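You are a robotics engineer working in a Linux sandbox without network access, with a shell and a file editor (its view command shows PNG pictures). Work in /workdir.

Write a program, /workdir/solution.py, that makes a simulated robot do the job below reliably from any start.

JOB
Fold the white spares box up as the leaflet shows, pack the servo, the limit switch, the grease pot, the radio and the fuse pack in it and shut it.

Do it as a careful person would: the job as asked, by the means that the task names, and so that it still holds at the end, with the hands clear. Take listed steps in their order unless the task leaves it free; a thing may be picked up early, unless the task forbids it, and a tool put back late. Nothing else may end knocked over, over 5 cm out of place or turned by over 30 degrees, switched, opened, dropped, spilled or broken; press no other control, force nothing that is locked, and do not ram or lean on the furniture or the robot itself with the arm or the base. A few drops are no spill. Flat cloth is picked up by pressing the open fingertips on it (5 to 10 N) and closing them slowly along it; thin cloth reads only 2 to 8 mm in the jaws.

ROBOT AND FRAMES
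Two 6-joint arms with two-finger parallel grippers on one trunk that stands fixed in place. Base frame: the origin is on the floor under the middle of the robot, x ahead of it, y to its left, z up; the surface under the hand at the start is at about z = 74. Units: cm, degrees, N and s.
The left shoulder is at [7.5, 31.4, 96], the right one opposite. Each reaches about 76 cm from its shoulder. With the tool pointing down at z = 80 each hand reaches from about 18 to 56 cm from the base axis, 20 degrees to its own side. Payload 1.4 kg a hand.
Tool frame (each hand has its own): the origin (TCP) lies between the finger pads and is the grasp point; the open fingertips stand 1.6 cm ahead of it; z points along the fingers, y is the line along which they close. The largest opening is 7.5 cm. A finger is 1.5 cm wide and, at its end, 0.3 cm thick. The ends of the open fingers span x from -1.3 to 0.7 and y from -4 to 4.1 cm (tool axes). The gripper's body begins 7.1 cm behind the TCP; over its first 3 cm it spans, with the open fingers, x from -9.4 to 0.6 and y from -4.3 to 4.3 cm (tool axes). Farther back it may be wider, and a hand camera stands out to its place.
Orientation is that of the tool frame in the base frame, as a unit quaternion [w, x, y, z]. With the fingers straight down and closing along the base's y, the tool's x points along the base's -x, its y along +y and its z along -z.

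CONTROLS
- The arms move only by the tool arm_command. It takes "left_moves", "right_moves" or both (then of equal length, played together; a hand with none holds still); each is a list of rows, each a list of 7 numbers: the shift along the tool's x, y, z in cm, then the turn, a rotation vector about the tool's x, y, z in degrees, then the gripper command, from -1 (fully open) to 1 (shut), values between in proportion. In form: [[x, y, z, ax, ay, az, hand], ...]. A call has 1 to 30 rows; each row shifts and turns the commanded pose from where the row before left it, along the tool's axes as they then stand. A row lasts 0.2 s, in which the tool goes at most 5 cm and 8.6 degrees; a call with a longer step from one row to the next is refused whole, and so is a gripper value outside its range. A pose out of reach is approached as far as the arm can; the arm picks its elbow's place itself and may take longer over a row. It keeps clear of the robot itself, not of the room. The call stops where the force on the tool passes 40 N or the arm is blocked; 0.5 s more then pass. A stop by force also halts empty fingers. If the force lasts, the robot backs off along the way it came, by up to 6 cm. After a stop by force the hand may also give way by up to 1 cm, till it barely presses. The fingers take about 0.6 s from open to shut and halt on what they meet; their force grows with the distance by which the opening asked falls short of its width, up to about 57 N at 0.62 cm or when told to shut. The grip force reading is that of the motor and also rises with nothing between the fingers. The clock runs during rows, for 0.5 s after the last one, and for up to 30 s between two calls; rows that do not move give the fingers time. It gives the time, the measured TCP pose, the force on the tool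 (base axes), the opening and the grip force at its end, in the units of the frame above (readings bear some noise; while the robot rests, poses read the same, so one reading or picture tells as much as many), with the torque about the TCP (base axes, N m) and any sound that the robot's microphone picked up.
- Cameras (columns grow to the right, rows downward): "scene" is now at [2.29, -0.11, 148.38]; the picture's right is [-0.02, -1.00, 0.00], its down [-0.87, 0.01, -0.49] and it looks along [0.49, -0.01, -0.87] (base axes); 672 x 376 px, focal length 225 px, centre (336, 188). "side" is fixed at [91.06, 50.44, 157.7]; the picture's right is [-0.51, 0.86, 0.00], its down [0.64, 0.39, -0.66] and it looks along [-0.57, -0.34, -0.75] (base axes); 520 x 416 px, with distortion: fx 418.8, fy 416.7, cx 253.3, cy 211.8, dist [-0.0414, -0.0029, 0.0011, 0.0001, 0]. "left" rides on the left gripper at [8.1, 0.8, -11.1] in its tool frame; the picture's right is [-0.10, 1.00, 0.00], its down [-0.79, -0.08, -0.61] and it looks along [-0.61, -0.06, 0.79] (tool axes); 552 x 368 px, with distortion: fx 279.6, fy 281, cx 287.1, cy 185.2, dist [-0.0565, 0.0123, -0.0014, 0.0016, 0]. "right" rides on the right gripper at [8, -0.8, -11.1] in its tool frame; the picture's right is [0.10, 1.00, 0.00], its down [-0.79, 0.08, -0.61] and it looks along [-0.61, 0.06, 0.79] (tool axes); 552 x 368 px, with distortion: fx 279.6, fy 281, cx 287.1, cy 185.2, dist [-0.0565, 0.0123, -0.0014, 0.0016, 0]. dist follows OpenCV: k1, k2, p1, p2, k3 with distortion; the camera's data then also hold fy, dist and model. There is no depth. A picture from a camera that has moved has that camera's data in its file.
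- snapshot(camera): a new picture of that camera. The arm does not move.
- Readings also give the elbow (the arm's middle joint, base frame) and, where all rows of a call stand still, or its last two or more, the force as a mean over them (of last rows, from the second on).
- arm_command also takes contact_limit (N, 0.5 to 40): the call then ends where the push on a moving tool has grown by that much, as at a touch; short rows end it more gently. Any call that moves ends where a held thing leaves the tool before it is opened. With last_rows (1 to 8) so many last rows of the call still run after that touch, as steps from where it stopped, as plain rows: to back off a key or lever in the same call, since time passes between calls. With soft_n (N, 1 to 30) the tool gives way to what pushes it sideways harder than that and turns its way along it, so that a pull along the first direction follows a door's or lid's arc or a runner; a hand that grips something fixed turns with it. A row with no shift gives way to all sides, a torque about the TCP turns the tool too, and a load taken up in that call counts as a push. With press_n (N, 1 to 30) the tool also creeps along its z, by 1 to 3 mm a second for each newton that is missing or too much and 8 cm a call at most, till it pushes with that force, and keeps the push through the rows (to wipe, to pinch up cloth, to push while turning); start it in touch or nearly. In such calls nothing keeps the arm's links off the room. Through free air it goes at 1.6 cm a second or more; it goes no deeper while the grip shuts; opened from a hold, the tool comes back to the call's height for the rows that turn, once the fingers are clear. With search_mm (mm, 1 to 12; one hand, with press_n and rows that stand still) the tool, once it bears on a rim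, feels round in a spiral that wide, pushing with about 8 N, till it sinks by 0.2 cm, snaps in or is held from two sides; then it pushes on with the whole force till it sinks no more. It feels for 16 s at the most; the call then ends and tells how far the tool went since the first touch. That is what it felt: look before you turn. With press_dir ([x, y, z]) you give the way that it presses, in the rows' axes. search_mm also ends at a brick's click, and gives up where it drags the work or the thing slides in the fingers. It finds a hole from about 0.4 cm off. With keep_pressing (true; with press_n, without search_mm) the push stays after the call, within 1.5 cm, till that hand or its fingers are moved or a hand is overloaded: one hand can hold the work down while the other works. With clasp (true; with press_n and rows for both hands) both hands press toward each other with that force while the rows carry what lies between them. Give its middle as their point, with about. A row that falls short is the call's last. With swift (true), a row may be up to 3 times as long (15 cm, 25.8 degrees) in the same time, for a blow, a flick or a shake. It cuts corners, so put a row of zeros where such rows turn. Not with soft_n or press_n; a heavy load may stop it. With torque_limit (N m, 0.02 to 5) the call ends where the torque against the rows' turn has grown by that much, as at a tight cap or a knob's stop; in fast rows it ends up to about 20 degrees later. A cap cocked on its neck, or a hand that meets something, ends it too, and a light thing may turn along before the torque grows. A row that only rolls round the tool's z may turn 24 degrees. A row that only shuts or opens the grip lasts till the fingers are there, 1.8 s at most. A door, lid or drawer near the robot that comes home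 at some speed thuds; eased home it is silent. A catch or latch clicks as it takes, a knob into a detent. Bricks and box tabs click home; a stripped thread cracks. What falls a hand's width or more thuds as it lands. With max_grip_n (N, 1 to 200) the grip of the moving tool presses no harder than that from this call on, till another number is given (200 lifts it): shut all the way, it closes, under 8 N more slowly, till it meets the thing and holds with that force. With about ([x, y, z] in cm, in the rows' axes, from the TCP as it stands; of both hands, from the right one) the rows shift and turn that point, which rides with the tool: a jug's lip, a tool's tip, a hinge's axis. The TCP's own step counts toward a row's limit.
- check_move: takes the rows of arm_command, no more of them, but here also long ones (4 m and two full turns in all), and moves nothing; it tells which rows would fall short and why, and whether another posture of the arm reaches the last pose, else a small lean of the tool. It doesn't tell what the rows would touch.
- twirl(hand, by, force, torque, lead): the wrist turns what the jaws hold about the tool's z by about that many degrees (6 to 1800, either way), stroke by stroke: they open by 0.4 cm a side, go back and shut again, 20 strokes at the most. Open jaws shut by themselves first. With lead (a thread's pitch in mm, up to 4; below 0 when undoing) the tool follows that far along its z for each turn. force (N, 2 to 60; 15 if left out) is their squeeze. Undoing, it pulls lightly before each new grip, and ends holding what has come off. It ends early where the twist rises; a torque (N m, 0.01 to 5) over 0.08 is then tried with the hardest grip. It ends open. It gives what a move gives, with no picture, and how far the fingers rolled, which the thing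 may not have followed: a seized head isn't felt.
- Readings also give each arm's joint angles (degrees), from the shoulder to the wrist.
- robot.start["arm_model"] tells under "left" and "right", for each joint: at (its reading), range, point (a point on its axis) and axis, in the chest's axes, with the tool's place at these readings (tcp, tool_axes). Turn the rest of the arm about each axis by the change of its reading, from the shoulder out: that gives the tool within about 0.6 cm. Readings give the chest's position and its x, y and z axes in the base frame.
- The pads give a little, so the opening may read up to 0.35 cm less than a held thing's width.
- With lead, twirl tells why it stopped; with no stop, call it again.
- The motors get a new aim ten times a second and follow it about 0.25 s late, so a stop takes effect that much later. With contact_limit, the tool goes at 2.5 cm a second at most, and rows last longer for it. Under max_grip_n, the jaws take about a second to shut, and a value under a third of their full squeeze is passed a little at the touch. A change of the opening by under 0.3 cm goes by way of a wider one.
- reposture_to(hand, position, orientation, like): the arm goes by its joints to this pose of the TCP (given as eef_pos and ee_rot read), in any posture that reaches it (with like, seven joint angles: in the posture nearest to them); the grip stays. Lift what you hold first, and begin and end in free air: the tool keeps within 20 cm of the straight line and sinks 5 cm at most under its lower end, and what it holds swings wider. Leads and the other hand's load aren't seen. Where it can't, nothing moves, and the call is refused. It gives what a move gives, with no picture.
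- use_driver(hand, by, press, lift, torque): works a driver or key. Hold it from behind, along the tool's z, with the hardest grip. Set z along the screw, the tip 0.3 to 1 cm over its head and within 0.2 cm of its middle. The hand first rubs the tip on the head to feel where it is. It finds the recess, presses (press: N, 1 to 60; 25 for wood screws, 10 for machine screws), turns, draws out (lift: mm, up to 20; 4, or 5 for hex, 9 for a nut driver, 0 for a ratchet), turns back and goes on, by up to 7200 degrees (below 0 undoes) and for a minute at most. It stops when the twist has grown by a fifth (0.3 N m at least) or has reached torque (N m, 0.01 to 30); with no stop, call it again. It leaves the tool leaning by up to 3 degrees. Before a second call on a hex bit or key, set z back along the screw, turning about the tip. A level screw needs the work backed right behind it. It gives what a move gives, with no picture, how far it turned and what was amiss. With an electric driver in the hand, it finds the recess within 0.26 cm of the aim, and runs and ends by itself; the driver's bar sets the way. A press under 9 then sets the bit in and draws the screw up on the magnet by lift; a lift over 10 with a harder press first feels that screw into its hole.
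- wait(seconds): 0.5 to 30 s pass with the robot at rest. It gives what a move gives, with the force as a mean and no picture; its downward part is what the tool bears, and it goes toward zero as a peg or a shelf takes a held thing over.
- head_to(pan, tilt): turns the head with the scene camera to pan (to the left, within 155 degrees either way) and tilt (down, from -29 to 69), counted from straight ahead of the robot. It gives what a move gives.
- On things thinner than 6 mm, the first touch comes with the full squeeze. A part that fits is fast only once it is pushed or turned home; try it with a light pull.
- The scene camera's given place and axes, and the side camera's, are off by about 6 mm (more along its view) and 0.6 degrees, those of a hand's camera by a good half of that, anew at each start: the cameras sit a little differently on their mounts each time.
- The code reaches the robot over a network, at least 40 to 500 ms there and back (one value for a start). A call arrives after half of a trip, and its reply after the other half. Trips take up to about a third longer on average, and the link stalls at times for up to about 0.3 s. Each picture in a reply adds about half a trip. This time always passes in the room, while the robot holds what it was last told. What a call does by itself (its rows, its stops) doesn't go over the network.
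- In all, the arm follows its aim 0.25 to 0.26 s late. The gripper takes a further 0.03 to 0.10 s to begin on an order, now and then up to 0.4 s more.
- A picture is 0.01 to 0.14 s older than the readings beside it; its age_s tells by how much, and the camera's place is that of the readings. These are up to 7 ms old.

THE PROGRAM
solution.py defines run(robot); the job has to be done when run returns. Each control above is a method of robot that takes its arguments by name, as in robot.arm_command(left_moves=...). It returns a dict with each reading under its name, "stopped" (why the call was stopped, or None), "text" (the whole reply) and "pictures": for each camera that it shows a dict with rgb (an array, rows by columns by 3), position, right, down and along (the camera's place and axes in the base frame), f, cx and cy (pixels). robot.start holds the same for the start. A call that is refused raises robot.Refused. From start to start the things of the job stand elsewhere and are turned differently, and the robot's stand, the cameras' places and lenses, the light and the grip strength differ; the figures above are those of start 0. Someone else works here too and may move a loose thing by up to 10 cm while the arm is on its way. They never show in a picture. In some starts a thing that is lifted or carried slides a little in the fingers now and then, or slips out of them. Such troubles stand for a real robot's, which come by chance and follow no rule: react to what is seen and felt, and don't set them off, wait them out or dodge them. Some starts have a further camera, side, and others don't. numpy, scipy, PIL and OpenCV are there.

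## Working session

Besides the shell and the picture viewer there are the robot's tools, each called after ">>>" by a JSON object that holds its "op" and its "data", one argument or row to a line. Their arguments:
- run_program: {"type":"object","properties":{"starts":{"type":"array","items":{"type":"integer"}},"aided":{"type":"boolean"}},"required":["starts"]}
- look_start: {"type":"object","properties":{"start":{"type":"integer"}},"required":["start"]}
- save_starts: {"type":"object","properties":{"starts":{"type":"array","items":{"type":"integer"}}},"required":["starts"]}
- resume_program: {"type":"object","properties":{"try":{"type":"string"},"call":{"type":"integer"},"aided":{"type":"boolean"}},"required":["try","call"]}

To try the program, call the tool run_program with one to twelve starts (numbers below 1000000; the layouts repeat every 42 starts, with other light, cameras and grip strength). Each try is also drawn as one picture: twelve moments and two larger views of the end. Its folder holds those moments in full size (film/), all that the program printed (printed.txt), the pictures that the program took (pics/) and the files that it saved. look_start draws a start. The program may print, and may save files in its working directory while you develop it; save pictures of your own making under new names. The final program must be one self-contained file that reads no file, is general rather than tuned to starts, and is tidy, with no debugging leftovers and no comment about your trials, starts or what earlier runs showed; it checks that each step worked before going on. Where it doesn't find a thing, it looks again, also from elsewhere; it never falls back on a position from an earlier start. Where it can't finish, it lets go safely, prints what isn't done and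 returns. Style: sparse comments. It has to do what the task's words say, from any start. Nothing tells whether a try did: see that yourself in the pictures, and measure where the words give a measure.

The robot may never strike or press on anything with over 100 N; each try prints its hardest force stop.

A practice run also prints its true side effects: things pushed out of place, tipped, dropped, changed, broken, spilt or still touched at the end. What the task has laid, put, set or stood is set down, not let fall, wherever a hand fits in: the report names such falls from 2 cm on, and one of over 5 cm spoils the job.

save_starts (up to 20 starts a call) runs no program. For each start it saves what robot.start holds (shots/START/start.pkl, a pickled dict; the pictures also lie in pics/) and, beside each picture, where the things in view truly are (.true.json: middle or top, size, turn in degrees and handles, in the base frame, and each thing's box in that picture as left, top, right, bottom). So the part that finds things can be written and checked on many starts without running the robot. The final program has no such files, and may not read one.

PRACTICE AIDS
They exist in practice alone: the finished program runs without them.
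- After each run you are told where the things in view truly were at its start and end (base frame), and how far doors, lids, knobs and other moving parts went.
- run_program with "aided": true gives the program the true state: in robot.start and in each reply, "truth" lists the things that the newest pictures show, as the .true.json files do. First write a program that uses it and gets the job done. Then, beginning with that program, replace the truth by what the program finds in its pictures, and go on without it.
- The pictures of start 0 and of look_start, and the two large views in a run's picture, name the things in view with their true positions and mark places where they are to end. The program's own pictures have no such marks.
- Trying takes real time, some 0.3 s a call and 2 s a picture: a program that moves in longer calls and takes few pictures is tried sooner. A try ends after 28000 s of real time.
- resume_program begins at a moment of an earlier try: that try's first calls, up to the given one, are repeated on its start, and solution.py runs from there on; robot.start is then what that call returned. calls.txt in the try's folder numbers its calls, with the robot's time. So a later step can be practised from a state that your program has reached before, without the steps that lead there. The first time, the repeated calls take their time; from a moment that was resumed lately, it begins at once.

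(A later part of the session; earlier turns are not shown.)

```bash
cd /workdir && cat src/lid.py src/job.py
```

```text
def lid_pose(back, lid):
    return panel_poses({'back': back, 'lid': lid})[NAMES.index('lid')]


def behind(poses, width, v):
    """Whether a hand stays on the lid's side of v, which leaves the other hand room at the front wall."""
    return spread(np.array(poses), hand_points(width))[..., 1].min() > v


def hoisting_ways(arm, angles):
    """The hand takes a wing, leaning back, and turns with the lid and the back wall as it raises them."""
    ways, start = [], lid_pose(angles['back'], angles['lid'])
    for (c, s), v, side, lean, most in itertools.product(SIDES.items(), (21, 24, 27), (1, -1), (0, 15, 28, 38), (48, 56)):
        tilt = about_crease(hinge_frame('wing' + c), angles['wing' + c] - 90)
        grip = tilt @ hand_pose(np.eye(4), (s * 8.2, v, 2.3), side, 0, lean * side)
        poses = [start @ grip] + [lid_pose(a, 0) @ grip for a in np.linspace(0, most, 5)[1:]] + [shift(0, 0, 3) @ start @ grip]
        if behind(poses, 3.0, 2):
            ways.append(Way((56 - most) / 3, poses, 3.0, ['wing' + c], only=arm, fixed=[0, -1], most=most, grip=grip))
    return ways


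def fingertip_path(angles, slopes, leans, reaches):
    """The lid's poses at these slopes, and the (x, z) from the back crease of a fingertip that pushes it."""
    backs = np.interp(slopes, (slopes[0], max(98, slopes[0] + 25)), (angles['back'], 90))
    lids = np.array([lid_pose(b, a - b) for a, b in zip(slopes, backs)])
    along = np.radians(np.maximum(slopes, 90 - leans))
    out, off = np.c_[np.cos(along), np.sin(along)], np.c_[np.sin(along), -np.cos(along)]
    ends = spread(lids, vec(0, 31.35, 0)[None])[:, 0, 1:] - (9.15, 0)
    return lids, ends - reaches[:, None] * out + np.interp(slopes + leans, (90, 120, 190), (0.6, 0.3, 0.15))[:, None] * off


def pushing_way(cost, arm, poses, widths, slopes, lids):
    """A way along these poses, begun from behind the lid, if no more than a fingertip touches the lid."""
    for T, width, lid, slope in zip(poses, widths, lids, slopes):
        cloud, finger = hand_cloud(round(width, 1))
        Q = apply(inv(lid) @ T, cloud)
        if slope < 120 and (np.maximum(-Q[:, 2], np.abs(Q[:, 1] - 22.7) - 8.7) < np.where(finger, -0.7, 1)).any():
            return []
    run_up = max(apply(lids[0], (0, 31.35, 0))[1] - apply(poses[0], TIP)[1], 1) + 2.5
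    entry = shift(0, run_up, 0) @ poses[0]
    return [Way(cost, [shift(0, 0, 6) @ entry, entry, *poses], 0.0, NAMES, only=arm, fixed=[0, 1], slopes=slopes, widths=widths,
                run_up=run_up)]


def raising_ways(arm, angles):
    """Shut jaws go under the lid's end and follow it up, till the back wall stands."""
    start = angles['back'] + angles['lid'] - 2
    slopes = np.linspace(start, 104, int((104 - start) / 6) + 2)
    ways = []
    for lean in (40, 27, 15):
        lids, tips = fingertip_path(angles, slopes, np.full(len(slopes), lean), np.interp(slopes, (start + 10, 120), (2.2, 6)))
        for twist, side, u in itertools.product((-90, -45, 0, 45), (1, -1), (-3, 0, 3)):
            poses = [pose(rot((-lean, 0, 0)), (u, x + 9.15, z)) @ hand_pose(np.eye(4), (0, 0, 0), side, twist=twist) for x, z in tips]
            ways += pushing_way(abs(u) / 3 + (40 - lean) / 20, arm, poses, 0 * slopes, slopes, lids) if behind(poses, 0.0, 2) else []
    return ways


def following_tips(angles, lean):
    """One fingertip follows the lid over and slides toward its hinge; the other one opens out to stand behind the back wall."""
    start = angles['back'] + angles['lid'] - 2
    slopes = np.r_[np.linspace(start, 158, int((158 - start) / 6) + 2), 164, 170, 178]
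    leans = np.interp(slopes, (80, 125), (lean, 33))
    lids, tips = fingertip_path(angles, slopes, leans, np.interp(slopes, (50, 90, 118, 158), (2.2, 4.5, 12, 11.3)))
    others = tips + np.interp(slopes, (90, 118), (0.01, 6.9))[:, None] * np.c_[cos(leans), -sin(leans)]
    others[slopes >= 158] = 0.3, 3.7
    return slopes, lids, tips, others


def backing_tips(angles, lean):
    """Where the lid's crease is slack, shut jaws push the back wall itself upright, then open out over its top."""
    backs = np.linspace(min(angles['back'], 80) - 3, 90, int((90 - angles['back']) / 8) + 3)
    shut = 4.9 * np.c_[cos(backs), sin(backs)] + np.c_[np.interp(backs, (20, 60, 90), (-0.15, 0, 0.3)), 0 * backs - 0.9]
    shut = np.r_[shut, [(0.3, 4.9), (-0.3, 5.55)]]
    slopes = np.r_[np.minimum(backs + angles['lid'], 140), 141, 142, 143, 146, 151]
    lids = [lid_pose(b, slope - b) for b, slope in zip(np.r_[backs, [90] * 5], slopes)]
    tips = np.r_[shut, [(-0.8, 5.9), (-1.4, 6.15), (-3.3, 6.9)]]
    leans = np.linspace(lean, 38, len(shut))
    others = np.r_[shut + 0.01 * np.c_[cos(leans), -sin(leans)], [(0.55, 5.05), (0.5, 4), (0.3, 3.7)]]
    ending = (values[-4:] for values in following_tips({'back': 40, 'lid': 0}, lean))
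    return [np.concatenate(parts) for parts in zip((slopes, lids, tips, others), ending)]


def closing_ways(arm, angles):
    H, ways = hinge_frame('back'), []
    for path, leans in ((backing_tips, (40, 48, 56)), (following_tips, (40, 27, 15)))[int(angles['lid'] < 30):]:
        for lean in leans:
            slopes, lids, tips, others = path(angles, lean)
            for y, side, pitch in itertools.product((-3, 0, 3), (1, -1), (-12, 0, 12, 24)):
                poses, widths = zip(*[jaw_pose(H, a, b, y, side, pitch) for a, b in zip(tips, others)])
                ways += pushing_way(abs(y) / 2 + abs(pitch) / 12 + abs(40 - lean) / 20, arm, poses, widths, slopes, lids)
        if ways:
            break
    return ways


def guiding_ways(arm, angles):
    """Shut jaws stand against the outside of the front wall, then bend the flap in over it, then bear on the lid."""
    H = hinge_frame('front')
    flaps = [panel_poses({'back': 90, 'lid': slope - 90, 'flap': flap})[NAMES.index('flap')]
             for slope, flap in ((158, min(angles['flap'], 85)), (159, 112), (170, 110))]
    face = [apply(inv(H) @ T, (0, 33.65, -0.25))[[0, 2]] for T in flaps]
    tips = [(2.4, 8), (2.4, 3.8), (0.4, 3.8), (3.2, face[0][1] + 0.6), *face, (0.6, 7), (0, 10), (-2.6, 9), (-2.6, 5.2)]
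    ways = []
    for y, side, pitch, lean in itertools.product((-2, 0, 2), (1, -1), (-12, 0, 12, 24), (42, 34)):
        poses = [hand_pose(H, (x, y, z), side, -lean, pitch) for x, z in tips]
        ways.append(Way(abs(y) / 2 + abs(pitch) / 12 + (42 - lean) / 6, poses, 0.0, NAMES, only=arm))
    return ways


class Closer(Packer):
    def slope(self):
        return self.angles['back'] + self.angles['lid']

    def hoist(self, way):
        """Raises the lid by a wing, so that it comes to rest off the table."""
        arm = way.arm
        self.approach(arm, self.B @ way.poses[0], 3, 3.0)
        self.jaws(arm, 0, rest=4, max_grip_n=200)
        arc = [self.B @ lid_pose(a, 0) @ way.grip for a in np.linspace(0, way.most, 9)]
        self.go(arm, *arc[1:], speed=6)
        self.take(self.robot.wait(seconds=6))
        self.go(arm, *arc[:2:-1], speed=6)
        self.jaws(arm, 2.5, rest=2)
        self.go(arm, arm.goal @ shift(0, 0, -4))
        self.angles['back'] = 20

    def push(self, way, last):
        """Goes behind the lid and pushes it to this slope. Tells whether it gave way."""
        arm, poses = way.arm, self.B @ way.poses
        self.travel({arm: poses[0]}, self.height(), way.widths[0])
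        self.go(arm, poses[1], speed=8)
        self.settle(arm, 0.2)
        goals = [(T, width) for T, width, slope in zip(poses[2:], way.widths, way.slopes) if slope <= last]
        for k in range(0, len(goals), 2):
            if self.go(arm, *goals[k:k + 2], speed=5) or apart(arm.now, arm.goal)[0] > 2.2:
                return False
        return True

    def back_off(self, way, slope):
        """Lets the lid come back to about this slope, and takes the hand away behind it."""
        arm, poses = way.arm, self.B @ way.poses[2:]
        reached = np.argmin([apart(T, arm.goal)[0] for T in poses])
        first = min(np.searchsorted(way.slopes, slope), reached)
        self.go(arm, *list(zip(poses, way.widths))[first:reached + 1][::-1], speed=7)
        self.go(arm, self.B @ shift(0, way.run_up + 1.5, 0) @ inv(self.B) @ arm.goal)

    def raise_back(self, way):
        self.push(way, 104)
        self.take(self.robot.wait(seconds=8))
        self.back_off(way, 36)
        self.angles['back'] = 60

    def tuck_flap(self, push, guide):
        """Brings the lid over and its flap in behind the front wall, and presses it home."""
        back, front, poses = push.arm, guide.arm, self.B @ guide.poses
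        self.hover(front, poses[0], 0.0)
        self.go(front, poses[1], speed=6)
        self.settle(front, 0.2)
        self.go(front, poses[2], speed=3)
        self.settle(front)
        if not self.push(push, 158):
            self.back_off(push, 80)
            self.go(front, poses[1], poses[0], speed=8)
            return
        self.settle(back, 0.2)
        self.go(front, poses[1], poses[0], poses[3], speed=8)
        self.settle(front, 0.2)
        self.go(front, poses[4], poses[5], speed=3)
        for arm in (front, back, front):
            self.settle(arm, 0.2)
        down = list(zip(self.B @ push.poses[-3:], push.widths[-3:]))
        self.play({back: self.track(back, down[:2], 3), front: self.track(front, [poses[6]], 2.5)})
        self.go(back, down[2], speed=3)
        for _ in range(3):
            if (back.now - back.goal)[2, 3] > 0.5 and back.force[2] > 9:
                self.take(self.robot.wait(seconds=4))
        self.go(front, *poses[7:10], speed=7)
        self.go(front, poses[10], speed=3)
        self.press(front, (2.5, 2.5))
        self.take(self.robot.wait(seconds=10))
        self.go(back, self.B @ shift(0, 2.5, 6) @ inv(self.B) @ back.goal)
        self.lift_off(front, 6)
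        self.go(front, self.B @ shift(0, -7, 2) @ inv(self.B) @ front.goal)


EARS = {'back ear-': (158, 88), 'back ear+': (158, 88), 'front ear-': (142, 75), 'front ear+': (142, 75)}  # bent to, rests at


class Job(Closer):
    def stages(self):
        return [('find the blank and the parts', self.take_in), ('fold up the side walls', self.fold_sides),
                ('fold in the ears', self.fold_ears), ('fold up the front wall and tuck it in', self.fold_front),
                ('fold up the wings and the flap', self.fold_lid), ('pack the parts', self.pack_parts),
                ('raise the back wall', self.fold_back), ('shut the lid', self.shut_lid)]

    def take_in(self):
        self.survey()
        self.loose = {name: self.spot(name) for name in PARTS}
        self.claim_space()

    def raise_flaps(self, flaps):
        """Folds up each flap, given with how far to bend it and where it may rest; those in reach come first."""
        while flaps:
            name = self.easiest({name: [sweeping_ways(name, self.angles)] for name in flaps})
            self.raise_flap(name, *flaps.pop(name))

    def fold_sides(self):
        self.raise_flaps({'side+': (142, 74), 'side-': (142, 74)})

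    def ear_steps(self, name, arm):
        """One hand turns the ear, while the other one holds the card down well away from it."""
        end = 'front' if arm is self.front_arm() else 'back'
        depths = (20.5, 22) if name.startswith(end) else (36, 38)
        return ear_ways(arm, name, self.angles, EARS[name][0]), holding_ways(self.other(arm), end, depths)

    def fold_ears(self):
        front, back = self.front_arm(), self.back_arm()
        goes = []
        for _ in range(14):
            names = [name for name, (_, enough) in EARS.items() if self.angles[name] < enough - 2.5 * min(goes.count(name), 4)]
            if not names:
                return
            jobs = [(name, back) for name in names if 'back' in name] + [(name, front) for name in names]
            options = {job: self.ear_steps(*job) for job in jobs}
            job = self.easiest(options)
            self.fold_ear(job[0], *self.choose(*options[job]))
            goes.append(job[0])
        raise Trouble('the ears did not fold in')

    def fold_front(self):
        arm = self.front_arm()
        holds, tucks = holding_ways(self.other(arm), 'front', (22, 24.5)), tucking_ways(arm)
        for _ in range(12):
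            front, roll, lifts = self.angles['front'], self.angles['roll'], lifting_ways(arm, self.angles)
            if front < 8 and roll < 15:
                self.raise_flap('roll', 0, 15, later=[holds, lifts, tucks])
            elif front + roll < 115 and (front < 30 or roll < 46):
                self.lift_front(*self.choose(lifts, holds, later=[tucks]))
            elif self.tuck_roll(*self.choose(tucks, holds)):
                self.seat_top(self.choose(seating_ways(arm)))
                self.release(arm)
                self.look(arm)
                return
        raise Trouble('the tabs of the front wall did not click in')

    def fold_lid(self):
        self.raise_flaps({'wing+': (167, 89), 'wing-': (167, 89), 'flap': (122, 55)})

    def pack_parts(self):
        for _ in range(2):
            for name in PARTS:
                if name not in self.packed or leeway(name, self.packed[name], self.angles) < -0.1:
                    self.packed.pop(name, None)
                    self.pack(name)

    def fold_back(self):
        front, back = self.front_arm(), self.back_arm()
        for _ in range(5):
            if self.slope() > 30:
                return
            low = self.slope() < 8
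            ways = hoisting_ways(back, self.angles) if low else raising_ways(back, self.angles)
            later = [raising_ways(back, self.angles), closing_ways(back, {'back': 40, 'lid': 0}), guiding_ways(front, self.angles)]
            way, hold = self.choose(ways, seating_ways(front), later=later)
            self.seat_top(hold)
            (self.hoist if low else self.raise_back)(way)
            self.park(back)
            self.release(front)
            self.park()
            self.look(changed={'back': (0, 40 if low else 80), 'lid': (-10, 30)})
        raise Trouble('the back wall did not come up')

    def shut_lid(self):
        for _ in range(4):
            self.tuck_flap(*self.choose(closing_ways(self.back_arm(), self.angles), guiding_ways(self.front_arm(), self.angles)))
            self.angles.update(back=80, lid=30)
            self.park()
            self.take(self.robot.wait(seconds=10))
            self.look(changed={'back': (30, 90), 'lid': (0, 95)})
            if self.slope() > 174:
                return
        raise Trouble('the lid did not stay shut')

    def give_up(self):
        """Lets go of whatever the hands hold, and takes them away."""
        for arm in self.arms:
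            if self.parked(arm):
                continue
            arm.start_afresh()
            if arm.squeeze > 10 and arm.width > 1.4:
                self.go(arm, shift(0, 0, TABLE + 1.5 - arm.now[2, 3]) @ arm.goal, speed=2.5, contact_limit=12)
            self.jaws(arm, min(arm.width + 2, OPEN), max_grip_n=200)
            self.go(arm, shift(0, 0, 6) @ arm.goal, speed=5)
        self.park()


def run(robot):
    job = Job(robot)
    stages = job.stages()
    try:
        while stages:
            stages[0][1]()
            del stages[0]
        print('The box is folded, packed and shut.')
    except (Trouble, robot.Refused) as trouble:
        print(f'Stopped, as {trouble}. Not done:', '; '.join(text for text, _ in stages))
        try:
            job.give_up()
        except (Trouble, robot.Refused):
            print('The hands could not be taken to their resting places.')
```

```bash
cd /workdir && cat src/bench.py src/plan.py src/parts.py src/scene.py
```

```text
class Bench(Rig):
    """The robot together with what it knows of the box."""

    def __init__(self, robot):
        super().__init__(robot)
        self.B = None
        self.angles = {name: 0.0 for name in HINGES}
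        self.edge = 0.0

    def rest_pose(self, arm):
        return hand_pose(np.eye(4), (25, 48 * arm.side, TABLE + 23), arm.side, twist=115 * arm.side)

    def height(self):
        """A height over the table that clears the box and the parts."""
        return max(4.0, 2 + footprint(self.angles)[:, 2].max())

    def parked(self, arm):
        return apart(arm.goal, self.rest_pose(arm))[0] < 3

    def park(self, *arms):
        goals = {arm: self.rest_pose(arm) for arm in arms or self.arms if not self.parked(arm) or arm.unsure}
        if goals:
            self.travel(goals, max(16, self.height()), OPEN)

    def find_blank(self):
        for pan, tilt in ((0, 57), (15, 50), (-15, 64)):
            self.take(self.robot.head_to(pan=pan, tilt=tilt))
            view = View(self.picture(), (0.6, 0.6))
            fit = max((Fit([view], B, {}, slide=3, reaches=(5, 3, 2)) for B in blank_guesses(view.picture)),
                      key=lambda f: f.merit)
            if fit.share() > 0.6:
                return fit.B
        raise Trouble('the flat box was not found')

    def sight_from_hands(self, B):
        """Looks at the blank from many postures of both arms, and at the fingertips in the same pictures."""
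        sightings, tips = [], []
        for arm in self.arms:
            pictures = []
            for goal in survey_poses(arm, B, 7):
                self.travel({arm: goal}, 5)
                pictures.append(self.picture(arm))
                seen = sight_blank(pictures[-1], B)
                if seen:
                    sightings.append((arm, arm.q, pictures[-1].given, *seen))
            mount = inv(arm.read) @ pictures[-1].given
            pixels = sight_tips(pictures, mount, arm.width)
            if pixels is not None:
                tips.append((arm, pictures[0], mount, arm.width, pixels))
            self.park(arm)
        return sightings, tips

    def survey(self):
        """Finds the blank and calibrates both arms and the head's camera on it."""
        self.park()
        B = self.find_blank()
        for _ in range(3):
            sightings, tips = self.sight_from_hands(B)
            before, B = B, self.find_blank()
            if apart(before, B)[0] < 1 and all(sum(s[0] is arm for s in sightings) >= 4 for arm in self.arms):
                break
        else:
            raise Trouble('the hand cameras did not make out the blank')
        self.B = calibrate(self.arms, sightings, tips, B)
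        view = View(self.picture(), (0.7, 0.7))
        self.scene_error = inv(view.picture.given) @ Fit([view], self.B, {}, slide=0.01, reaches=(7, 5, 3, 2)).cameras[0]
        view.picture.T = view.picture.given @ self.scene_error
        self.edge = table_edge(view.picture, self.B)

    def interpret(self, views, changed, slide):
        """Lays the box on the views: first its pose, by the panels that haven't moved, then the hinges that have."""
        moved = {n for name in changed for n in family(name)}
        among = [n for n in NAMES if n not in moved]
        angles = dict(self.angles)
        guesses = [self.B] + slid_poses(views if slide < 3 else views[-1:], self.B, angles, slide, 3 * slide + 2, among)
        if slide >= 3:
            guesses += [slid_poses(views, B, angles, 1.2, 4, among)[0] for B in guesses[1:]]
        fit = max((Fit(views, B, angles, slide=1.5, reaches=(6, 3), among=among) for B in guesses), key=lambda f: f.merit)
        doubts = {n: 8 if n in changed else 2.5 for n in angles if n in changed or angles[n] > 2}
        options = likely_angles(views, fit.B, angles, changed) if changed else [angles]
        return max((Fit(views, fit.B, a, doubts, slide=0.5, reaches=(5, 3, 3)) for a in options), key=lambda f: f.worth(changed))

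    def make_out(self, views, changed, slide):
        fit = self.interpret(views, changed, slide)
        if fit.share() < 0.7:
            fit = max(fit, self.interpret(views, changed, 7), key=lambda f: f.merit - 5 * apart(f.B, self.B)[0])
        return fit

    def look(self, *arms, changed=None, slide=1.5):
        """Updates the box's pose and angles. changed gives the range in which each moved hinge may now stand."""
        changed = changed or {}
        views = [View(self.picture(arm), (0.25, 0.12)) for arm in arms] + [View(self.picture(), (0.12, 0.2))]
        self.seen(views, changed, slide)
        fit = self.make_out(views, changed, slide)
        idle = [arm for arm in self.arms if not arm.busy and not self.parked(arm)]
        if idle and (fit.share() < 0.6 or any(fit.share(family(name), 12) < 0.68 for name in changed)):
            self.park(*idle)
            views[-1] = View(self.picture(), (0.12, 0.2))
            self.seen(views, changed, slide)
            fit = self.make_out(views, changed, slide)
        if fit.share() < 0.42:
            raise Trouble('the box was not made out')
        self.B, self.angles = planar(*fit.B[:2, 3], yaw_of(fit.B), TABLE), fit.angles
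        return fit


BENT = 33  # an arm whose elbow is straighter than this presses and holds its height poorly


class Way:
    """One way to do a step: the hand's key poses in the box frame, what it costs and how it is carried out."""

    def __init__(self, cost, poses, width, touches=(), bears=None, **details):
        self.cost, self.poses, self.width, self.touches, self.bears = cost, np.array(poses), width, touches, bears
        self.arm = self.only = None
        self.fixed, self.margin, self.bend = slice(None), 0.7, BENT
        self.__dict__.update(details)

    def clearance(self, angles):
        """How near the hand comes to the table and to the panels that it isn't meant to touch."""
        cloud, finger = hand_cloud(self.width)
        P = spread(self.poses[self.fixed], cloud)
        least = P[:, ~finger, 2].min()
        for name, T, hull in zip(NAMES, panel_poses(angles), HULLS):
            if T[2, 2] < 0.995 or apply(T, vec(*hull[0], 0))[2] > 1:
                Q = apply(inv(T), P[:, ~finger] if name in self.touches else P)
                out = np.maximum(np.r_[hull.min(0), 0] - Q, Q - np.r_[hull.max(0), CARD])
                least = min(least, np.linalg.norm(np.maximum(out, 0), axis=-1).min())
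        return least

    def clear(self, angles):
        return self.clearance(angles) > self.margin


def swept(start, goal, rim):
    """The points of the card's rim all along a slide."""
    step = np.r_[(goal - start)[:2, 3], wrap(yaw_of(goal) - yaw_of(start))]
    return spread(np.array([planar(*(np.r_[start[:2, 3], yaw_of(start)] + s * step), TABLE) for s in np.arange(1, 9) / 8]), rim)


def standing_walls(angles):
    return [name for name in ('side+', 'side-') if angles[name] > 50]


class Planner(Bench):
    """Chooses among the ways to do a step, and shifts the box where none is in reach."""

    def __init__(self, robot):
        super().__init__(robot)
        self.loose = {}
        self.bounds = None
        self.inset = 6.5  # how far the middle of the floor stays from the table's edge

    def claim_space(self):
        """The box may be moved within the span of the blank and the parts, but no farther from the robot."""
        P = apply(self.B, footprint({}))
        ys = np.r_[P[:, 1], [T[1, 3] for T in self.loose.values()]]
        self.bounds = (vec(15, ys.min() - 1), vec(P[:, 0].max() + 1.5, ys.max() + 1))

    def part_gap(self, P, but=()):
        return gap_to({name: T for name, T in self.loose.items() if name not in but}, P)

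    def costs(self, ways, boxes, margin):
        """The cost of each way with each arm at each pose of the box; infinite where it can't be done."""
        table = np.full((len(boxes), len(ways), 2), np.inf)
        for j, way in enumerate(ways):
            poses = boxes[:, None] @ way.poses
            fine = self.part_gap(spread(poses, hand_points(way.width)), way.touches).min(1) > 0.6
            if way.bears is not None:
                fine &= spread(boxes, way.bears[None])[:, 0, 0] > self.edge + margin / 2
            for k, arm in enumerate(self.arms):
                if way.only in (None, arm):
                    room = arm.room(poses, way.width, way.bend).min(1)
                    table[:, j, k] = np.where(fine & (room > margin), way.cost + 0.3 * np.maximum(12 - room, 0), np.inf)
        return table

    def places(self):
        """Poses to which the box can be slid, nearest first, with the cost of going there."""
        turns = np.arange(-60, 61, 6) if standing_walls(self.angles) else [0]
        steps = np.array(list(itertools.product(np.arange(-14, 9, 2), np.arange(-21, 22, 3), turns)))
        cost = np.linalg.norm(steps * vec(1, 0.8, 0.35), axis=1)
        x, y, yaw = self.B[0, 3], self.B[1, 3], yaw_of(self.B)
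        rim = footprint(self.angles)
        start = self.part_gap(apply(self.B, rim))
        for i in np.argsort(cost)[1:]:
            goal = planar(*(vec(x, y, yaw) + steps[i]), TABLE)
            P = apply(goal, rim)[:, :2]
            supported = goal[0, 3] > self.edge + self.inset and P[:, 0].mean() > self.edge + 4.5
            if supported and (P > self.bounds[0]).all() and (P < self.bounds[1]).all():
                overhang = max(0, self.edge + 10 - goal[0, 3])
                yield goal, cost[i] + overhang + 8 * max(0, min(start, 1) - self.part_gap(swept(self.B, goal, rim)).min())

    def better_place(self, steps):
        """The cost of sliding the box to where all these steps can be done, and that pose; None if there is none."""
        best, least = None, np.inf
        places = self.places()
        while True:
            batch = list(itertools.islice(places, 60))
            if not batch or min(cost for _, cost in batch) > least:
                return least, best
            boxes = np.array([B for B, _ in batch])
            total = sum(self.costs(ways, boxes, 6).min((1, 2)) for ways in steps) + [cost for _, cost in batch]
            if total.min() < least:
                best, least = boxes[total.argmin()], total.min()

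    def best(self, ways):
        """The best of the ways with the box where it is, or None."""
        table = self.costs(ways, self.B[None], 3)[0]
        if not np.isfinite(table).any():
            return None
        j, k = np.unravel_index(table.argmin(), table.shape)
        ways[j].arm = self.arms[k]
        return ways[j]

    def easiest(self, options):
        """The key of those steps that are in reach, or else of those for which the box has to move least."""
        options = {key: [[w for w in step if w.clear(self.angles)] for step in steps] for key, steps in options.items()}
        ready = [key for key, steps in options.items() if all(map(self.best, steps))]
        return ready[0] if ready else min(options, key=lambda key: self.better_place(options[key])[0] if all(options[key]) else np.inf)

    def choose(self, *steps, later=()):
        """The best way for each step. If the box has to move for them, it is put where the later steps can be done too."""
        steps, later = ([[w for w in step if w.clear(self.angles)] for step in s] for s in (steps, later))
        later = [step for step in later if step]
        for _ in range(8 if all(steps) else 0):
            best = [self.best(ways) for ways in steps]
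            if all(best) and self.B[0, 3] > self.edge + self.inset - 1.5:
                return best if len(best) > 1 else best[0]
            goals = (self.better_place(steps + later[:n])[1] for n in range(len(later), -1, -1))
            goal = next((B for B in goals if B is not None), None)
            if goal is not None:
                self.slide_box(goal)
            elif self.inset > 4:
                self.inset = 4
            elif any(way.bend for way in itertools.chain(*steps)):
                for way in itertools.chain(*steps):
                    way.bend = 0
            else:
                break
        raise Trouble('no way was found to reach the box')


PARTS = {  # the body's length, width and height; its label; its length and width with all that sticks out
    'servo': ((4.0, 3.6, 2.0), (3.3, 2.1), (5.4, 4.6)),
    'limit switch': ((4.2, 2.6, 1.8), (3.0, 1.4), (4.2, 4.4)),
    'grease pot': ((4.2, 4.2, 2.4), (2.8, 1.9), (4.2, 4.2)),
    'radio': ((4.8, 3.4, 2.0), (3.5, 2.2), (8.4, 3.4)),
    'fuse pack': ((5.4, 3.6, 2.2), (3.6, 2.3), (5.4, 3.6))}


def outline(name):
    """Points round a part, in its own frame."""
    turns = np.arange(0, 360, 7.5)
    P = np.c_[cos(turns), sin(turns), 0 * turns]
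    return (P if name == 'grease pot' else P / np.abs(P).max(1)[:, None]) * (*PARTS[name][2], 0) / 2


def gap_to(parts, P):
    """How far each set of points stays from the parts that lie at these poses."""
    gap = np.full(P.shape[:-2], 9.0)
    for name, T in parts.items():
        Q = np.abs(apply(inv(T), P))
        across = np.hypot(Q[..., 0], Q[..., 1]) - 2.1 if name == 'grease pot' else (Q[..., :2] - vec(*PARTS[name][2]) / 2).max(-1)
        gap = np.minimum(gap, np.maximum(across, Q[..., 2] - PARTS[name][0][2]).min(-1))
    return gap


def ramp(x, zero, one):
    return np.clip((x - zero) / (one - zero), 0, 1).astype(np.float32)


def table_colour(picture):
    rgb = picture.rgb[::4, ::4].reshape(-1, 3) + 8.0
    green = np.log(rgb[:, 1] ** 2 / rgb[:, 0] / rgb[:, 2])
    usable = (rgb[:, 1] > 80) & (green < 0.55)
    return np.median(rgb[usable & (green >= np.percentile(green[usable], 95) - 0.07)], axis=0)


def evidence(name, image, table, step):
    """For each point of an image, how much it has of the part's colour, of a label's white and of the table."""
    tone = np.log((image + 8) / table).astype(np.float32)
    n = int(1 / step)
    around = ndimage.percentile_filter(tone.max(-1)[::n, ::n], 60, size=11).clip(-0.6, 0.1)
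    tone -= cv2.resize(around, image.shape[1::-1])[..., None]
    red, blue, level = tone[..., 0] - tone[..., 1], tone[..., 2] - tone[..., 1], tone.max(-1)
    colour = {'radio': ramp(blue, 0.25, 0.5) * ramp(red, 0.35, 0.2),
              'fuse pack': ramp(blue, -0.1, -0.45) * ramp(red, -0.05, 0.08) * ramp(red, 0.7, 0.5),
              'servo': ramp(level, -0.05, -0.5) * ramp(np.hypot(red - 0.1, blue - 0.15), 0.4, 0.25),
              'limit switch': ramp(red, 0.2, 0.5) * ramp(blue, -0.4, -0.2),
              'grease pot': ramp(red, -0.03, -0.3) * ramp(blue, 0.25, 0.1)}[name]
    white = ramp(tone.min(-1), -0.25, 0.1) * ramp(np.hypot(red - 0.1, blue - 0.1), 0.45, 0.25)
    if name == 'servo':
        white *= ramp(red, 0.01, 0.05) * ramp(red + blue, 0.05, 0.12)
    return colour, white, ramp(np.hypot(red, blue), 0.15, 0.09) * ramp(level, -0.55, -0.35)


def part_zones(name, yaw, step):
    """Weights for the means over a part's label, the rim of its top, a band round it and the ground farther off."""
    (length, width, _), label, _ = PARTS[name]
    x, y = np.mgrid[-int(5.5 / step):int(5.5 / step) + 1, -int(5.5 / step):int(5.5 / step) + 1] * step
    u, v = np.abs(x * cos(yaw) + y * sin(yaw)), np.abs(y * cos(yaw) - x * sin(yaw))
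    off_label = np.maximum(u - label[0] / 2, v - label[1] / 2)
    off_body = np.hypot(u, v) - length / 2 if length == width else np.maximum(u - length / 2, v - width / 2)
    on_label, on_body = ramp(off_label, step / 2, -step / 2), ramp(off_body, step / 2, -step / 2)
    zones = on_label, on_body - on_label, ramp(off_body, 1, 0.8) - on_body, ramp(off_body, 1.6, 1.8) * ramp(off_body, 3, 2.8)
    return [zone / zone.sum() for zone in zones]


def sight_part(picture, name, around, reach, step, apart_from=()):
    """How much the likeliest thing within reach of a point looks like the part, and its pose."""
    xs, ys = (c + np.arange(-reach - 4, reach + 4, step) for c in around[:2])
    image, seen = picture.from_above(xs, ys, around[2] + PARTS[name][0][2])
    colour, white, ground = (e * seen for e in evidence(name, image, table_colour(picture), step))
    allowed = np.hypot(xs[:, None] - around[0], ys - around[1]) < reach
    for x, y in apart_from:
        allowed &= np.hypot(xs[:, None] - x, ys - y) > 4
    if reach > 20:
        allowed = allowed * ramp(cv2.filter2D(ground, -1, part_zones(name, 0, step)[3]), 0, 0.5)
    found = []
    for yaw in np.arange(0, 180, 50 * step if reach > 20 else 4):
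        label, rim, band, _ = part_zones(name, yaw, step)
        own, pale = cv2.filter2D(colour, -1, rim - (label + band) / 2), cv2.filter2D(white, -1, label - rim)
        merit = allowed * (own + np.minimum(pale, own) - 2 * np.maximum(0.25 - pale, 0) * (name == 'servo'))
        i, j = np.unravel_index(merit.argmax(), merit.shape)
        found.append((float(merit[i, j]), xs[i], ys[j], yaw))
    merit, x, y, yaw = max(found)
    return merit, planar(x, y, yaw, around[2])


XS, YS = np.arange(5, 90, 0.5), np.arange(-70, 80, 0.5)


def blank_mask(B, xs, ys, angles=None):
    """The box's footprint on a grid."""
    mask = np.zeros((len(xs), len(ys)), np.uint8)
    for name, T in zip(NAMES, panel_poses(angles or {})):
        P = apply(B @ T, [(*p, 0) for p in PANELS[name][3]])
        corners = np.c_[(P[:, 1] - ys[0]) / (ys[1] - ys[0]), (P[:, 0] - xs[0]) / (xs[1] - xs[0])]
        cv2.fillPoly(mask, [np.rint(8 * corners).astype(np.int32)], 1, shift=3)
    return mask


def blank_guesses(picture, count=4):
    """The likeliest poses of the flat blank in a picture of the whole table."""
    image, seen = picture.from_above(XS, YS, TABLE + CARD)
    pale = image.min(2)
    white = np.percentile(pale[30:110, 80:220], 92)
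    signs = np.where(seen & (pale > 0.33 * white), np.clip((pale / white - 0.8) * 8, -1, 1), 0).astype(np.float32)
    span = np.arange(-40, 40.1, 0.5)
    signs = np.pad(signs, len(span) // 2)
    found = []
    for yaw in range(-180, 180, 4):
        inside = blank_mask(planar(0, 0, yaw), span, span)
        border = cv2.dilate(inside, np.ones((11, 11))) - inside
        core = cv2.erode(inside, np.ones((11, 11)))
        kernel = (inside - 0.7 * core - border).astype(np.float32)
        merit = cv2.matchTemplate(signs, kernel, cv2.TM_CCORR)
        i, j = np.unravel_index(merit.argmax(), merit.shape)
        found.append((merit[i, j], XS[i], YS[j], yaw))
    guesses = []
    for _, x, y, yaw in sorted(found, reverse=True):
        B = planar(x, y, yaw, TABLE)
        if all(apart(B, other)[0] > 4 or apart(B, other)[1] > 10 for other in guesses):
            guesses.append(B)
    return guesses[:count]


def table_edge(picture, B):
    """How far ahead of the robot the table begins."""
    image, seen = picture.from_above(XS, YS, TABLE)
    blank = blank_mask(B, XS, YS)
    ring = cv2.dilate(blank, np.ones((17, 17))) > cv2.dilate(blank, np.ones((7, 7)))
    colour = np.median(image[ring & seen & (XS > B[0, 3] - 5)[:, None]], axis=0)
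    level = image.sum(2) / colour.sum()
    tint = np.abs(image / (image.sum(2, keepdims=True) + 1) - colour / colour.sum()).max(2)
    table = (tint < 0.025) & (level > 0.65) & (level < 1.25)
    usable = seen & (cv2.dilate(blank, np.ones((5, 5))) == 0) & (np.abs(YS - B[1, 3]) < 35)
    share = (table & usable).sum(1) / np.maximum(usable.sum(1), 1)
    rise = [share[i:i + 6].mean() - share[i - 6:i].mean() if 6 <= i and XS[i] < B[0, 3] else -1 for i in range(len(XS))]
    return float(XS[np.argmax(rise)])
```

```bash
cd /workdir && cat src/track.py src/model.py; cat /tmp/c1.py; cat lk.py
```

```text
class View:
    """A picture, prepared for laying the box's outline on it. doubt is that of its pose, in degrees and cm."""

    def __init__(self, picture, doubt):
        self.picture, self.doubt = picture, doubt
        rgb = picture.rgb.astype(np.float32)
        grey = 0.5 * rgb.min(2) + 0.5 * rgb.mean(2)
        self.grey = cv2.GaussianBlur(grey, (0, 0), 0.7) / max(np.percentile(grey, 98), 60)
        dark = cv2.morphologyEx((self.grey < 0.36).astype(np.uint8), cv2.MORPH_OPEN, np.ones((9, 9)))
        self.covered = cv2.dilate(dark, np.ones((5, 5))).astype(np.float32)
        for ball in picture.balls:
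            depth = apply(inv(picture.T), ball[:3])[2]
            if depth > 12:
                centre = np.clip(picture.project(ball[:3]), -2000, 2000).astype(int)
                cv2.circle(self.covered, tuple(map(int, centre)), int(picture.K[0, 0] * ball[3] / depth), 1.0, -1)

    def features(self, C, angles, among=None):
        return Features(self, C, angles, among)


class Features:
    """The rim points that should show from the camera pose C (box frame), and how they lie in the picture."""

    def __init__(self, view, C, angles, among):
        self.view, picture = view, view.picture
        poses = panel_poses(angles)
        eye = C[:3, 3]
        height = np.einsum('ni,ni->n', eye - poses[:, :3, 3], poses[:, :3, 2]) - CARD / 2
        face = np.sign(height)
        T = poses[RIM_PANEL]
        sight = eye - np.einsum('nij,nj->ni', T[:, :3, :3], RIM_PLACE) - T[:, :3, 3]
        far = np.linalg.norm(sight, axis=1)
        out = np.einsum('nij,nj->ni', T[:, :3, :3], RIM_OUT)
        grazed = np.abs(height[RIM_PANEL]) < 0.1 * far
        shaded = face[RIM_PANEL] * T[:, 2, 2] < 0.6
        flute = (grazed | shaded) & (RIM_BEYOND < 0) & ((out * sight).sum(1) > 0.4 * far)
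        place = RIM_PLACE + np.outer(face[RIM_PANEL] * ~flute, (0, 0, CARD / 2))
        X = np.einsum('nij,nj->ni', T[:, :3, :3], place) + T[:, :3, 3]
        fold = np.einsum('ni,ni->n', T[:, :3, 2], poses[RIM_BEYOND][:, :3, 2])
        edge = (RIM_BEYOND < 0) | (face[RIM_PANEL] != face[RIM_BEYOND]) & (fold < 0.8)
        line = ~edge & (fold > 0.97) & (RIM_BEYOND > RIM_PANEL) & (face[RIM_PANEL] > 0)
        keep = ((edge | line) & ~grazed | flute) & (apply(inv(C), X)[:, 2] > 0.45 * far)
        if among is not None:
            keep &= np.isin(RIM_PANEL, [NAMES.index(n) for n in among])
        uv = picture.project(X, C)
        h, w = view.grey.shape
        k = np.flatnonzero(keep & (uv > 3).all(1) & (uv < (w - 4, h - 4)).all(1))
        k = k[~hidden(X[k], RIM_PANEL[k], eye, poses)]
        self.panel, self.place, self.X, self.uv, self.line = RIM_PANEL[k], place[k], X[k], uv[k], line[k]
        self.flute, self.shaded, self.scale = flute[k], shaded[k], picture.K[0, 0] / far[k]
        t = picture.project(self.X + 0.05 * np.cross(out[k], T[k, :3, 2]), C) - self.uv
        n = np.c_[-t[:, 1], t[:, 0]] / (np.linalg.norm(t, axis=1)[:, None] + 1e-9)
        self.normal = n * np.where(((picture.project(self.X + 0.05 * out[k], C) - self.uv) * n).sum(1) < 0, -1, 1)[:, None]

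    def response(self, offsets):
        """How much each point looks like its edge or crease, at offsets along the normal; nan where covered."""
        if len(self.uv) == 0:
            return np.zeros((0, len(offsets)))

        def sample(image, Q, outside):
            return cv2.remap(image, Q.astype(np.float32), None, cv2.INTER_LINEAR, borderValue=outside)

        Q = self.uv[:, None] + offsets[None, :, None] * self.normal[:, None]
        step = np.select([self.line, self.flute], [np.clip(0.35 * self.scale, 1.5, 6), 0.14 * self.scale + 1.2], 1.3)
        inner, middle, outer = (sample(self.view.grey, Q + s * (self.normal * step[:, None])[:, None], np.nan) for s in (-1, 0, 1))
        e = np.select([self.line[:, None], self.flute[:, None], self.shaded[:, None]],
                      [3 * (np.minimum(inner, outer) - middle), 0.8 * (inner + outer - 2 * middle), np.abs(inner - outer)],
                      inner - outer)
        bright = np.where((self.flute | self.shaded)[:, None], np.maximum(inner, outer), inner) > 0.42
        return np.where(sample(self.view.covered, Q, 1.0) > 0, np.nan, np.where(bright, e, 0))

    def evidence(self, slack=2.0):
        e = self.response(np.linspace(-slack, slack, 5))
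        return float((np.clip(e[~np.isnan(e).any(1)].max(1) / 0.12, 0, 1) - 0.35).sum()) if len(e) else 0.0

    def match(self, reach):
        """Keeps the points that have an edge within reach pixels, and notes where it is."""
        offsets = np.arange(-reach, reach + 0.1, 0.5)
        e = self.response(offsets)
        seen = ~np.isnan(e[:, len(offsets) // 2])
        self.expected = np.bincount(self.panel[seen & ~self.line], minlength=len(NAMES))
        e = np.nan_to_num(e)
        j = (np.minimum(e, 0.4) * (1 - 0.5 * np.abs(offsets) / reach)).argmax(1)
        for _ in range(3):
            j = np.clip(j, 1, len(offsets) - 2)
            around = np.take_along_axis(e, j[:, None] + np.arange(-1, 2), 1)
            middle, j = j, j + around.argmax(1) - 1
        bend = np.minimum(around[:, 0] + around[:, 2] - 2 * around[:, 1], -1e-6)
        offset = offsets[middle] + 0.5 * np.clip((around[:, 0] - around[:, 2]) / (2 * bend), -1, 1)
        ok = seen & (around[:, 1] > 0.05) & (j == middle)
        self.goal = (self.uv + offset[:, None] * self.normal)[ok]
        self.weight = (np.clip(around[:, 1] / 0.2, 0.3, 1) * np.where(self.line, 0.5, 1))[ok]
        self.panel, self.place, self.normal, self.line = self.panel[ok], self.place[ok], self.normal[ok], self.line[ok]
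        return self

    def misses(self, C, poses):
        T = poses[self.panel]
        X = np.einsum('nij,nj->ni', T[:, :3, :3], self.place) + T[:, :3, 3]
        return ((self.view.picture.project(X, C) - self.goal) * self.normal).sum(1)


class Fit:
    """The box laid on some views: its pose B, its hinge angles, and how well they agree.

    doubts gives, for the hinges that may change, by how many degrees; slide the same in cm for the box.
    """

    def __init__(self, views, B, angles, doubts=None, slide=2.0, reaches=(8, 5, 3, 3), among=None):
        self.views, free = views, list(doubts or {})
        sigma = np.r_[0.3, 0.3, 3 * slide, slide, slide, 0.05, [doubts[n] for n in free],
                      np.repeat([d for v in views for d in v.doubt], 3)]

        def state(x):
            cameras = [v.picture.T @ nudge(e) for v, e in zip(views, x[6 + len(free):].reshape(-1, 6))]
            return B @ nudge(x), {**angles, **{n: angles[n] + d for n, d in zip(free, x[6:])}}, cameras

        def misses(x):
            B1, angles1, cameras = state(x)
            poses = panel_poses(angles1)
            return np.concatenate([f.misses(inv(B1) @ C, poses) for f, C in zip(found, cameras)] + [2 * x / sigma])

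        x = np.zeros(len(sigma))
        for reach in reaches:
            B1, angles1, cameras = state(x)
            found = [v.features(inv(B1) @ C, angles1, among).match(reach) for v, C in zip(views, cameras)]
            weight = np.concatenate([f.weight for f in found])
            n = len(weight)
            r = r0 = misses(x)
            J = np.array([(misses(x + 0.01 * d) - r0) / 0.01 for d in np.eye(len(x))]).T
            for width in np.geomspace(reach, max(0.25 * reach, 0.8), 5):
                w = np.r_[weight / (1 + (r[:n] / width) ** 2) ** 2, np.ones(len(x))]
                H = J.T @ (J * w[:, None])
                step = -np.linalg.solve(H, J.T @ (w * r0))
                r = r0 + J @ step
            x = x + step
        self.B, self.angles, self.cameras = state(x)
        self.covariance = 4 * np.linalg.inv(H)
        self.spread = dict(zip(free, np.sqrt(np.diag(self.covariance))[6:]))
        good = (np.abs(r[:n]) < 1.3) & ~np.concatenate([f.line for f in found])
        self.good = np.bincount(np.concatenate([f.panel for f in found])[good], minlength=len(NAMES))
        self.expected = sum(f.expected for f in found)
        self.merit = self.good.sum() - 0.35 * self.expected.sum()

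    def share(self, names=NAMES, least=30):
        k = [NAMES.index(n) for n in names]
        return self.good[k].sum() / max(self.expected[k].sum(), least)

    def worth(self, changed):
        """The merit, with what the moved panels leave unexplained counted more heavily."""
        k = [NAMES.index(n) for n in NAMES if any(n in family(name) for name in changed)]
        return self.merit - 0.6 * (self.expected - self.good)[k].sum()


def best_offsets(views, B, angles, moves, steps, among=None, count=3):
    """Tries every sum of three small moves of the box, each times its steps; returns the best poses."""
    grid = np.stack(np.meshgrid(*steps, indexing='ij'), -1)
    total = np.zeros(grid.shape[:3])
    for view in views:
        f = view.features(inv(B) @ view.picture.T, angles, among)
        if len(f.uv) < 8:
            continue
        J = np.array([((view.picture.project(apply(m(0.1) @ B, f.X)) - f.uv) * f.normal).sum(1) / 0.1 for m in moves])
        reach = int(min(np.abs(J).T.dot([np.abs(s).max() for s in steps]).max(), 120)) + 2
        e = np.nan_to_num(f.response(np.arange(-reach, reach + 1.0)))
        e = ndimage.maximum_filter1d(np.clip(e / 0.2, 0, 1), 5, axis=1) * np.where(f.line, 0.3, 1)[:, None]
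        for i, layer in enumerate(grid):
            at = np.clip(np.rint(layer @ J).astype(int) + reach, 0, 2 * reach)
            total[i] += e[np.arange(len(e)), at].sum(-1)
    peaks = sorted(map(tuple, np.argwhere(total == ndimage.maximum_filter(total, 5))), key=lambda p: -total[p])
    return [moves[0](grid[p][0]) @ moves[1](grid[p][1]) @ moves[2](grid[p][2]) @ B for p in peaks[:count]]


def slid_poses(views, B, angles, cm, degrees, among):
    moves = [lambda d: shift(d, 0, 0), lambda d: shift(0, d, 0), lambda d: turn_about(B[:3, 3], (0, 0, d))]
    steps = np.linspace(-cm, cm, 21)
    return best_offsets(views, B, angles, moves, [steps, steps, np.linspace(-degrees, degrees, 15)], among)


def likely_angles(views, B, angles, ranges, count=4):
    """The sets of angles that the views bear out best, within the ranges of a hinge or of two in a row."""
    among = family(next(iter(ranges)))
    steps = [np.arange(low, high + 1, 2.0 if len(ranges) == 1 else 5.0) for low, high in ranges.values()]
    tried = [{**angles, **dict(zip(ranges, values))} for values in itertools.product(*steps)]
    merit = [sum(v.features(inv(B) @ v.picture.T, a, among).evidence(1 + len(ranges)) for v in views) for a in tried]
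    merit = ndimage.gaussian_filter(np.reshape(merit, [len(s) for s in steps]), 0.7 / len(ranges))
    peaks = np.flatnonzero(merit == ndimage.maximum_filter(merit, 3))
    return [tried[i] for i in peaks[np.argsort(-merit.ravel()[peaks])][:count]]


CARD = 0.28
WALL = 4.92
SIDES = {'+': 1, '-': -1}


def both(points):
    return points + [(-u, v) for u, v in points[::-1]]


def blank_panels():
    """For each panel of the flat blank: its parent, the middle of its crease, the way outward and its outline.

    The box frame lies on the table under the middle of the floor, with v toward the lid and u across.
    """
    panels = {
        'floor': (None, (0, 0), (0, 1), both([(8.65, -9.15), (8.65, 9.15)])),
        'front': ('floor', (0, -9.15), (0, -1), both([(8.65, -9.15), (8.65, -14.07)])),
        'roll': ('front', (0, -14.07), (0, -1), both([(8.3, -14.07), (8.3, -14.75)])),
        'inner': ('roll', (0, -14.75), (0, -1),
                  both([(8.3, -14.75), (8.3, -19.3), (6.5, -19.3), (6.3, -19.6), (3.1, -19.6), (2.9, -19.3)])),
        'back': ('floor', (0, 9.15), (0, 1), both([(8.65, 9.15), (8.65, 14.04)])),
        'lid': ('back', (0, 14.04), (0, 1), both([(8.2, 14.04), (8.2, 31.35)])),
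        'flap': ('lid', (0, 31.35), (0, 1), both([(7.8, 31.35), (6.7, 35.4)]))}
    for c, s in SIDES.items():
        for name, parent, crease, out, outline in (
                ('side', 'floor', (8.65, 0), (1, 0), [(8.65, -8.8), (13.57, -8.8), (13.57, 8.8), (8.65, 8.8)]),
                ('front ear', 'side' + c, (11.1, -8.8), (0, -1),
                 [(8.9, -8.8), (13.3, -8.8), (13.3, -12.8), (12.3, -14.7), (8.9, -14.7)]),
                ('back ear', 'side' + c, (11.1, 8.8), (0, 1),
                 [(8.9, 8.8), (13.3, 8.8), (13.3, 12.5), (12.3, 14.4), (8.9, 14.4)]),
                ('wing', 'lid', (8.2, 23), (1, 0),
                 [(8.2, 14.65), (9.4, 15.15), (10.6, 16.3), (11.6, 17.7), (12.4, 19.2), (12.4, 29.2), (8.2, 30.65)])):
            panels[name + c] = (parent, (s * crease[0], crease[1]), (s * out[0], out[1]),
                                [(s * u, v) for u, v in outline])
    return panels


PANELS = blank_panels()
NAMES = list(PANELS)
HINGES = [name for name in NAMES if name not in ('floor', 'inner')]
SLOTS = [[(s * 2.85, -8.62), (s * 6.55, -8.62), (s * 6.55, -8.17), (s * 2.85, -8.17)] for s in (1, -1)]


def panel_poses(angles):
    """Where each panel's flat coordinates lie in the box frame. The roll-over's two creases share its angle."""
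    poses = {'floor': np.eye(4)}
    for name in NAMES[1:]:
        parent, crease, (a, b), _ = PANELS[name]
        angle = angles.get('roll', 0) / 2 if name in ('roll', 'inner') else angles.get(name, 0)
        poses[name] = poses[parent] @ turn_about(vec(*crease, CARD / 2), vec(b, -a, 0) * angle)
    return np.array([poses[n] for n in NAMES])


def family(name):
    return [name] + [m for n in NAMES if PANELS[n][0] == name for m in family(n)]


def rim_points(step=0.45):
    """Points along all outlines: panel, place, way outward and the panel beyond (-1 at a cut edge)."""
    outlines = [np.array(PANELS[n][3], np.float32) for n in NAMES]
    found = []
    for i, outline, hole in [(i, o, False) for i, o in enumerate(outlines)] + [(0, np.float32(s), True) for s in SLOTS]:
        for a, b in zip(outline, np.roll(outline, -1, 0)):
            length = np.linalg.norm(b - a)
            if length < 0.8:
                continue
            out = vec(b[1] - a[1], a[0] - b[0]) / length
            if (cv2.pointPolygonTest(outline, tuple(map(float, (a + b) / 2 + 0.05 * out)), False) > 0) != hole:
                out = -out
            n = max(1, int(length / step))
            for s in (np.arange(n) + 0.5) / n:
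                p = a + s * (b - a)
                beyond = [j for j, o in enumerate(outlines)
                          if j != i and cv2.pointPolygonTest(o, tuple(map(float, p + 0.05 * out)), False) > 0]
                found.append((i, (*p, CARD / 2), (*out, 0), beyond[0] if beyond else -1))
    return [np.array(column) for column in zip(*found)]


RIM_PANEL, RIM_PLACE, RIM_OUT, RIM_BEYOND = rim_points()
HULLS = [cv2.convexHull(np.array(PANELS[n][3], np.float32), clockwise=False)[:, 0].astype(float) for n in NAMES]


def footprint(angles):
    """Points along the outlines of all panels, in the box frame."""
    T = panel_poses(angles)[RIM_PANEL[::3]]
    return np.einsum('nij,nj->ni', T[:, :3, :3], RIM_PLACE[::3]) + T[:, :3, 3]


def hidden(points, owner, eye, poses):
    """Which points of the box frame some panel hides from the eye."""
    result = np.zeros(len(points), bool)
    for i, (T, hull) in enumerate(zip(poses, HULLS)):
        P, E = apply(inv(T), points), apply(inv(T), eye)
        a, b = P[:, 2] - CARD / 2, E[2] - CARD / 2
        crosses = (a * b < 0) & (owner != i)
        if crosses.any():
            X = P[crosses, :2] + (E[:2] - P[crosses, :2]) * (a / (a - b + 1e-12))[crosses, None]
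            along = np.roll(hull, -1, 0) - hull
            along /= np.linalg.norm(along, axis=1)[:, None]
            D = X[:, None] - hull
            result[crosses] |= (along[:, 0] * D[..., 1] - along[:, 1] * D[..., 0] > -0.15).all(1)
    return result


def hinge_frame(name, angles=None):
    """A frame on a panel's crease, fixed to its parent: x is the way outward when flat, z the parent's inner side."""
    parent, crease, (a, b), _ = PANELS[name]
    return panel_poses(angles or {})[NAMES.index(parent)] @ planar(*crease, bearing(b, a)) @ shift(0.34 * (name == 'roll'), 0, 0)


def panel_length(name):
    _, crease, out, outline = PANELS[name]
    return 4.89 if name == 'roll' else float(((np.array(outline) - crease) @ out).max())
exec(open('/workdir/lk.py').read().split("if __name__")[0])
import glob
ps=[]
for r in ('079_start46','079_start57','079_start62','079_start66','079_start67','079_start76','079_start77','079_start81','078_start42','078_start43','078_start69','078_start73'):
    p=max(glob.glob(f'/workdir/runs/{r}/look_*.pkl'),key=lambda s:int(s.split('_')[-1][:-4])); ps.append(p)
W=Image.new('RGB',(4*360,3*360))
for i,p in enumerate(ps):
    j,vs,d=load(p); v=vs[-1]; c=v.picture.project(apply(j.B,(0,0,3)))
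    im=Image.fromarray(v.picture.rgb.astype(np.uint8)).crop((int(c[0]-45),int(c[1]-45),int(c[0]+45),int(c[1]+45))).resize((360,360),Image.BICUBIC)
    W.paste(im,((i%4)*360,(i//4)*360)); print(p[14:],{n:(d['T'][n],n in d['fresh']) for n in ('back','lid','flap')})
W.save('/workdir/v/a.png')
exec(open('/workdir/off.py').read())
for f in ('motion','calib','bench'): exec(open(f'/workdir/src/{f}.py').read())
def load(path):
    d=pickle.load(open(path,'rb')); vs=[]
    for p,doubt in d['views']:
        P=Picture.__new__(Picture); P.balls=[]; P.__dict__.update(p); vs.append(View(P,doubt))
    j=Bench.__new__(Bench); j.B=d['B']; j.angles=d['angles']; return j,vs,d
def crop(view,B,im,scale):
    if view.picture.rgb.shape[1]!=672: return im.rotate(180)
    c=view.picture.project(apply(B,(0,6,0)))*scale; return im.crop((int(c[0]-138*scale),int(c[1]-92*scale),int(c[0]+138*scale),int(c[1]+92*scale))).resize((552,368))
def show(paths,out='/workdir/v/a.png',cols=4,scale=0.7,raw=False):
    ims=[];lab=[]
    for p in paths:
        j,vs,d=load(p); fit=j.interpret(vs,d['changed'],d['slide'])
        for v,C in zip(vs,fit.cameras):
            s=2 if v.picture.rgb.shape[1]==672 else 1
            ims.append(crop(v,fit.B,draw(v,inv(fit.B)@(C if not raw else shift(0,0,-500)),fit.angles,s),s)); lab.append(p[-7:-4])
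    mont(ims,cols,out,labels=lab,scale=scale)

def table(paths):
    for p in paths:
        j,vs,d=load(p); t=time.time(); fit=j.interpret(vs,d['changed'],d['slide']); T=d['T']
        print(p[-22:],'B %.1f %.1f %.1f'%(fit.B[0,3],fit.B[1,3],yaw_of(fit.B)),T.get('box',[[0,0],0])[0][:2],T.get('box',[0,0])[1],' '.join(f"{n}={a:.0f}/{T.get(n,-99):.0f}"+(f'~{fit.spread[n]:.1f}s{fit.share(family(n),12):.2f}' if n in d['changed'] else '') for n,a in fit.angles.items() if abs(a)>2 or abs(T.get(n,0))>2),'share %.2f %.1fs'%(fit.share(),time.time()-t))
if __name__=='__main__':
    if sys.argv[1]=='-t': table(sys.argv[2:])
    else: show(sys.argv[1:],cols=2 if len(sys.argv)<5 else 4,scale=1 if len(sys.argv)<5 else 0.7)
```

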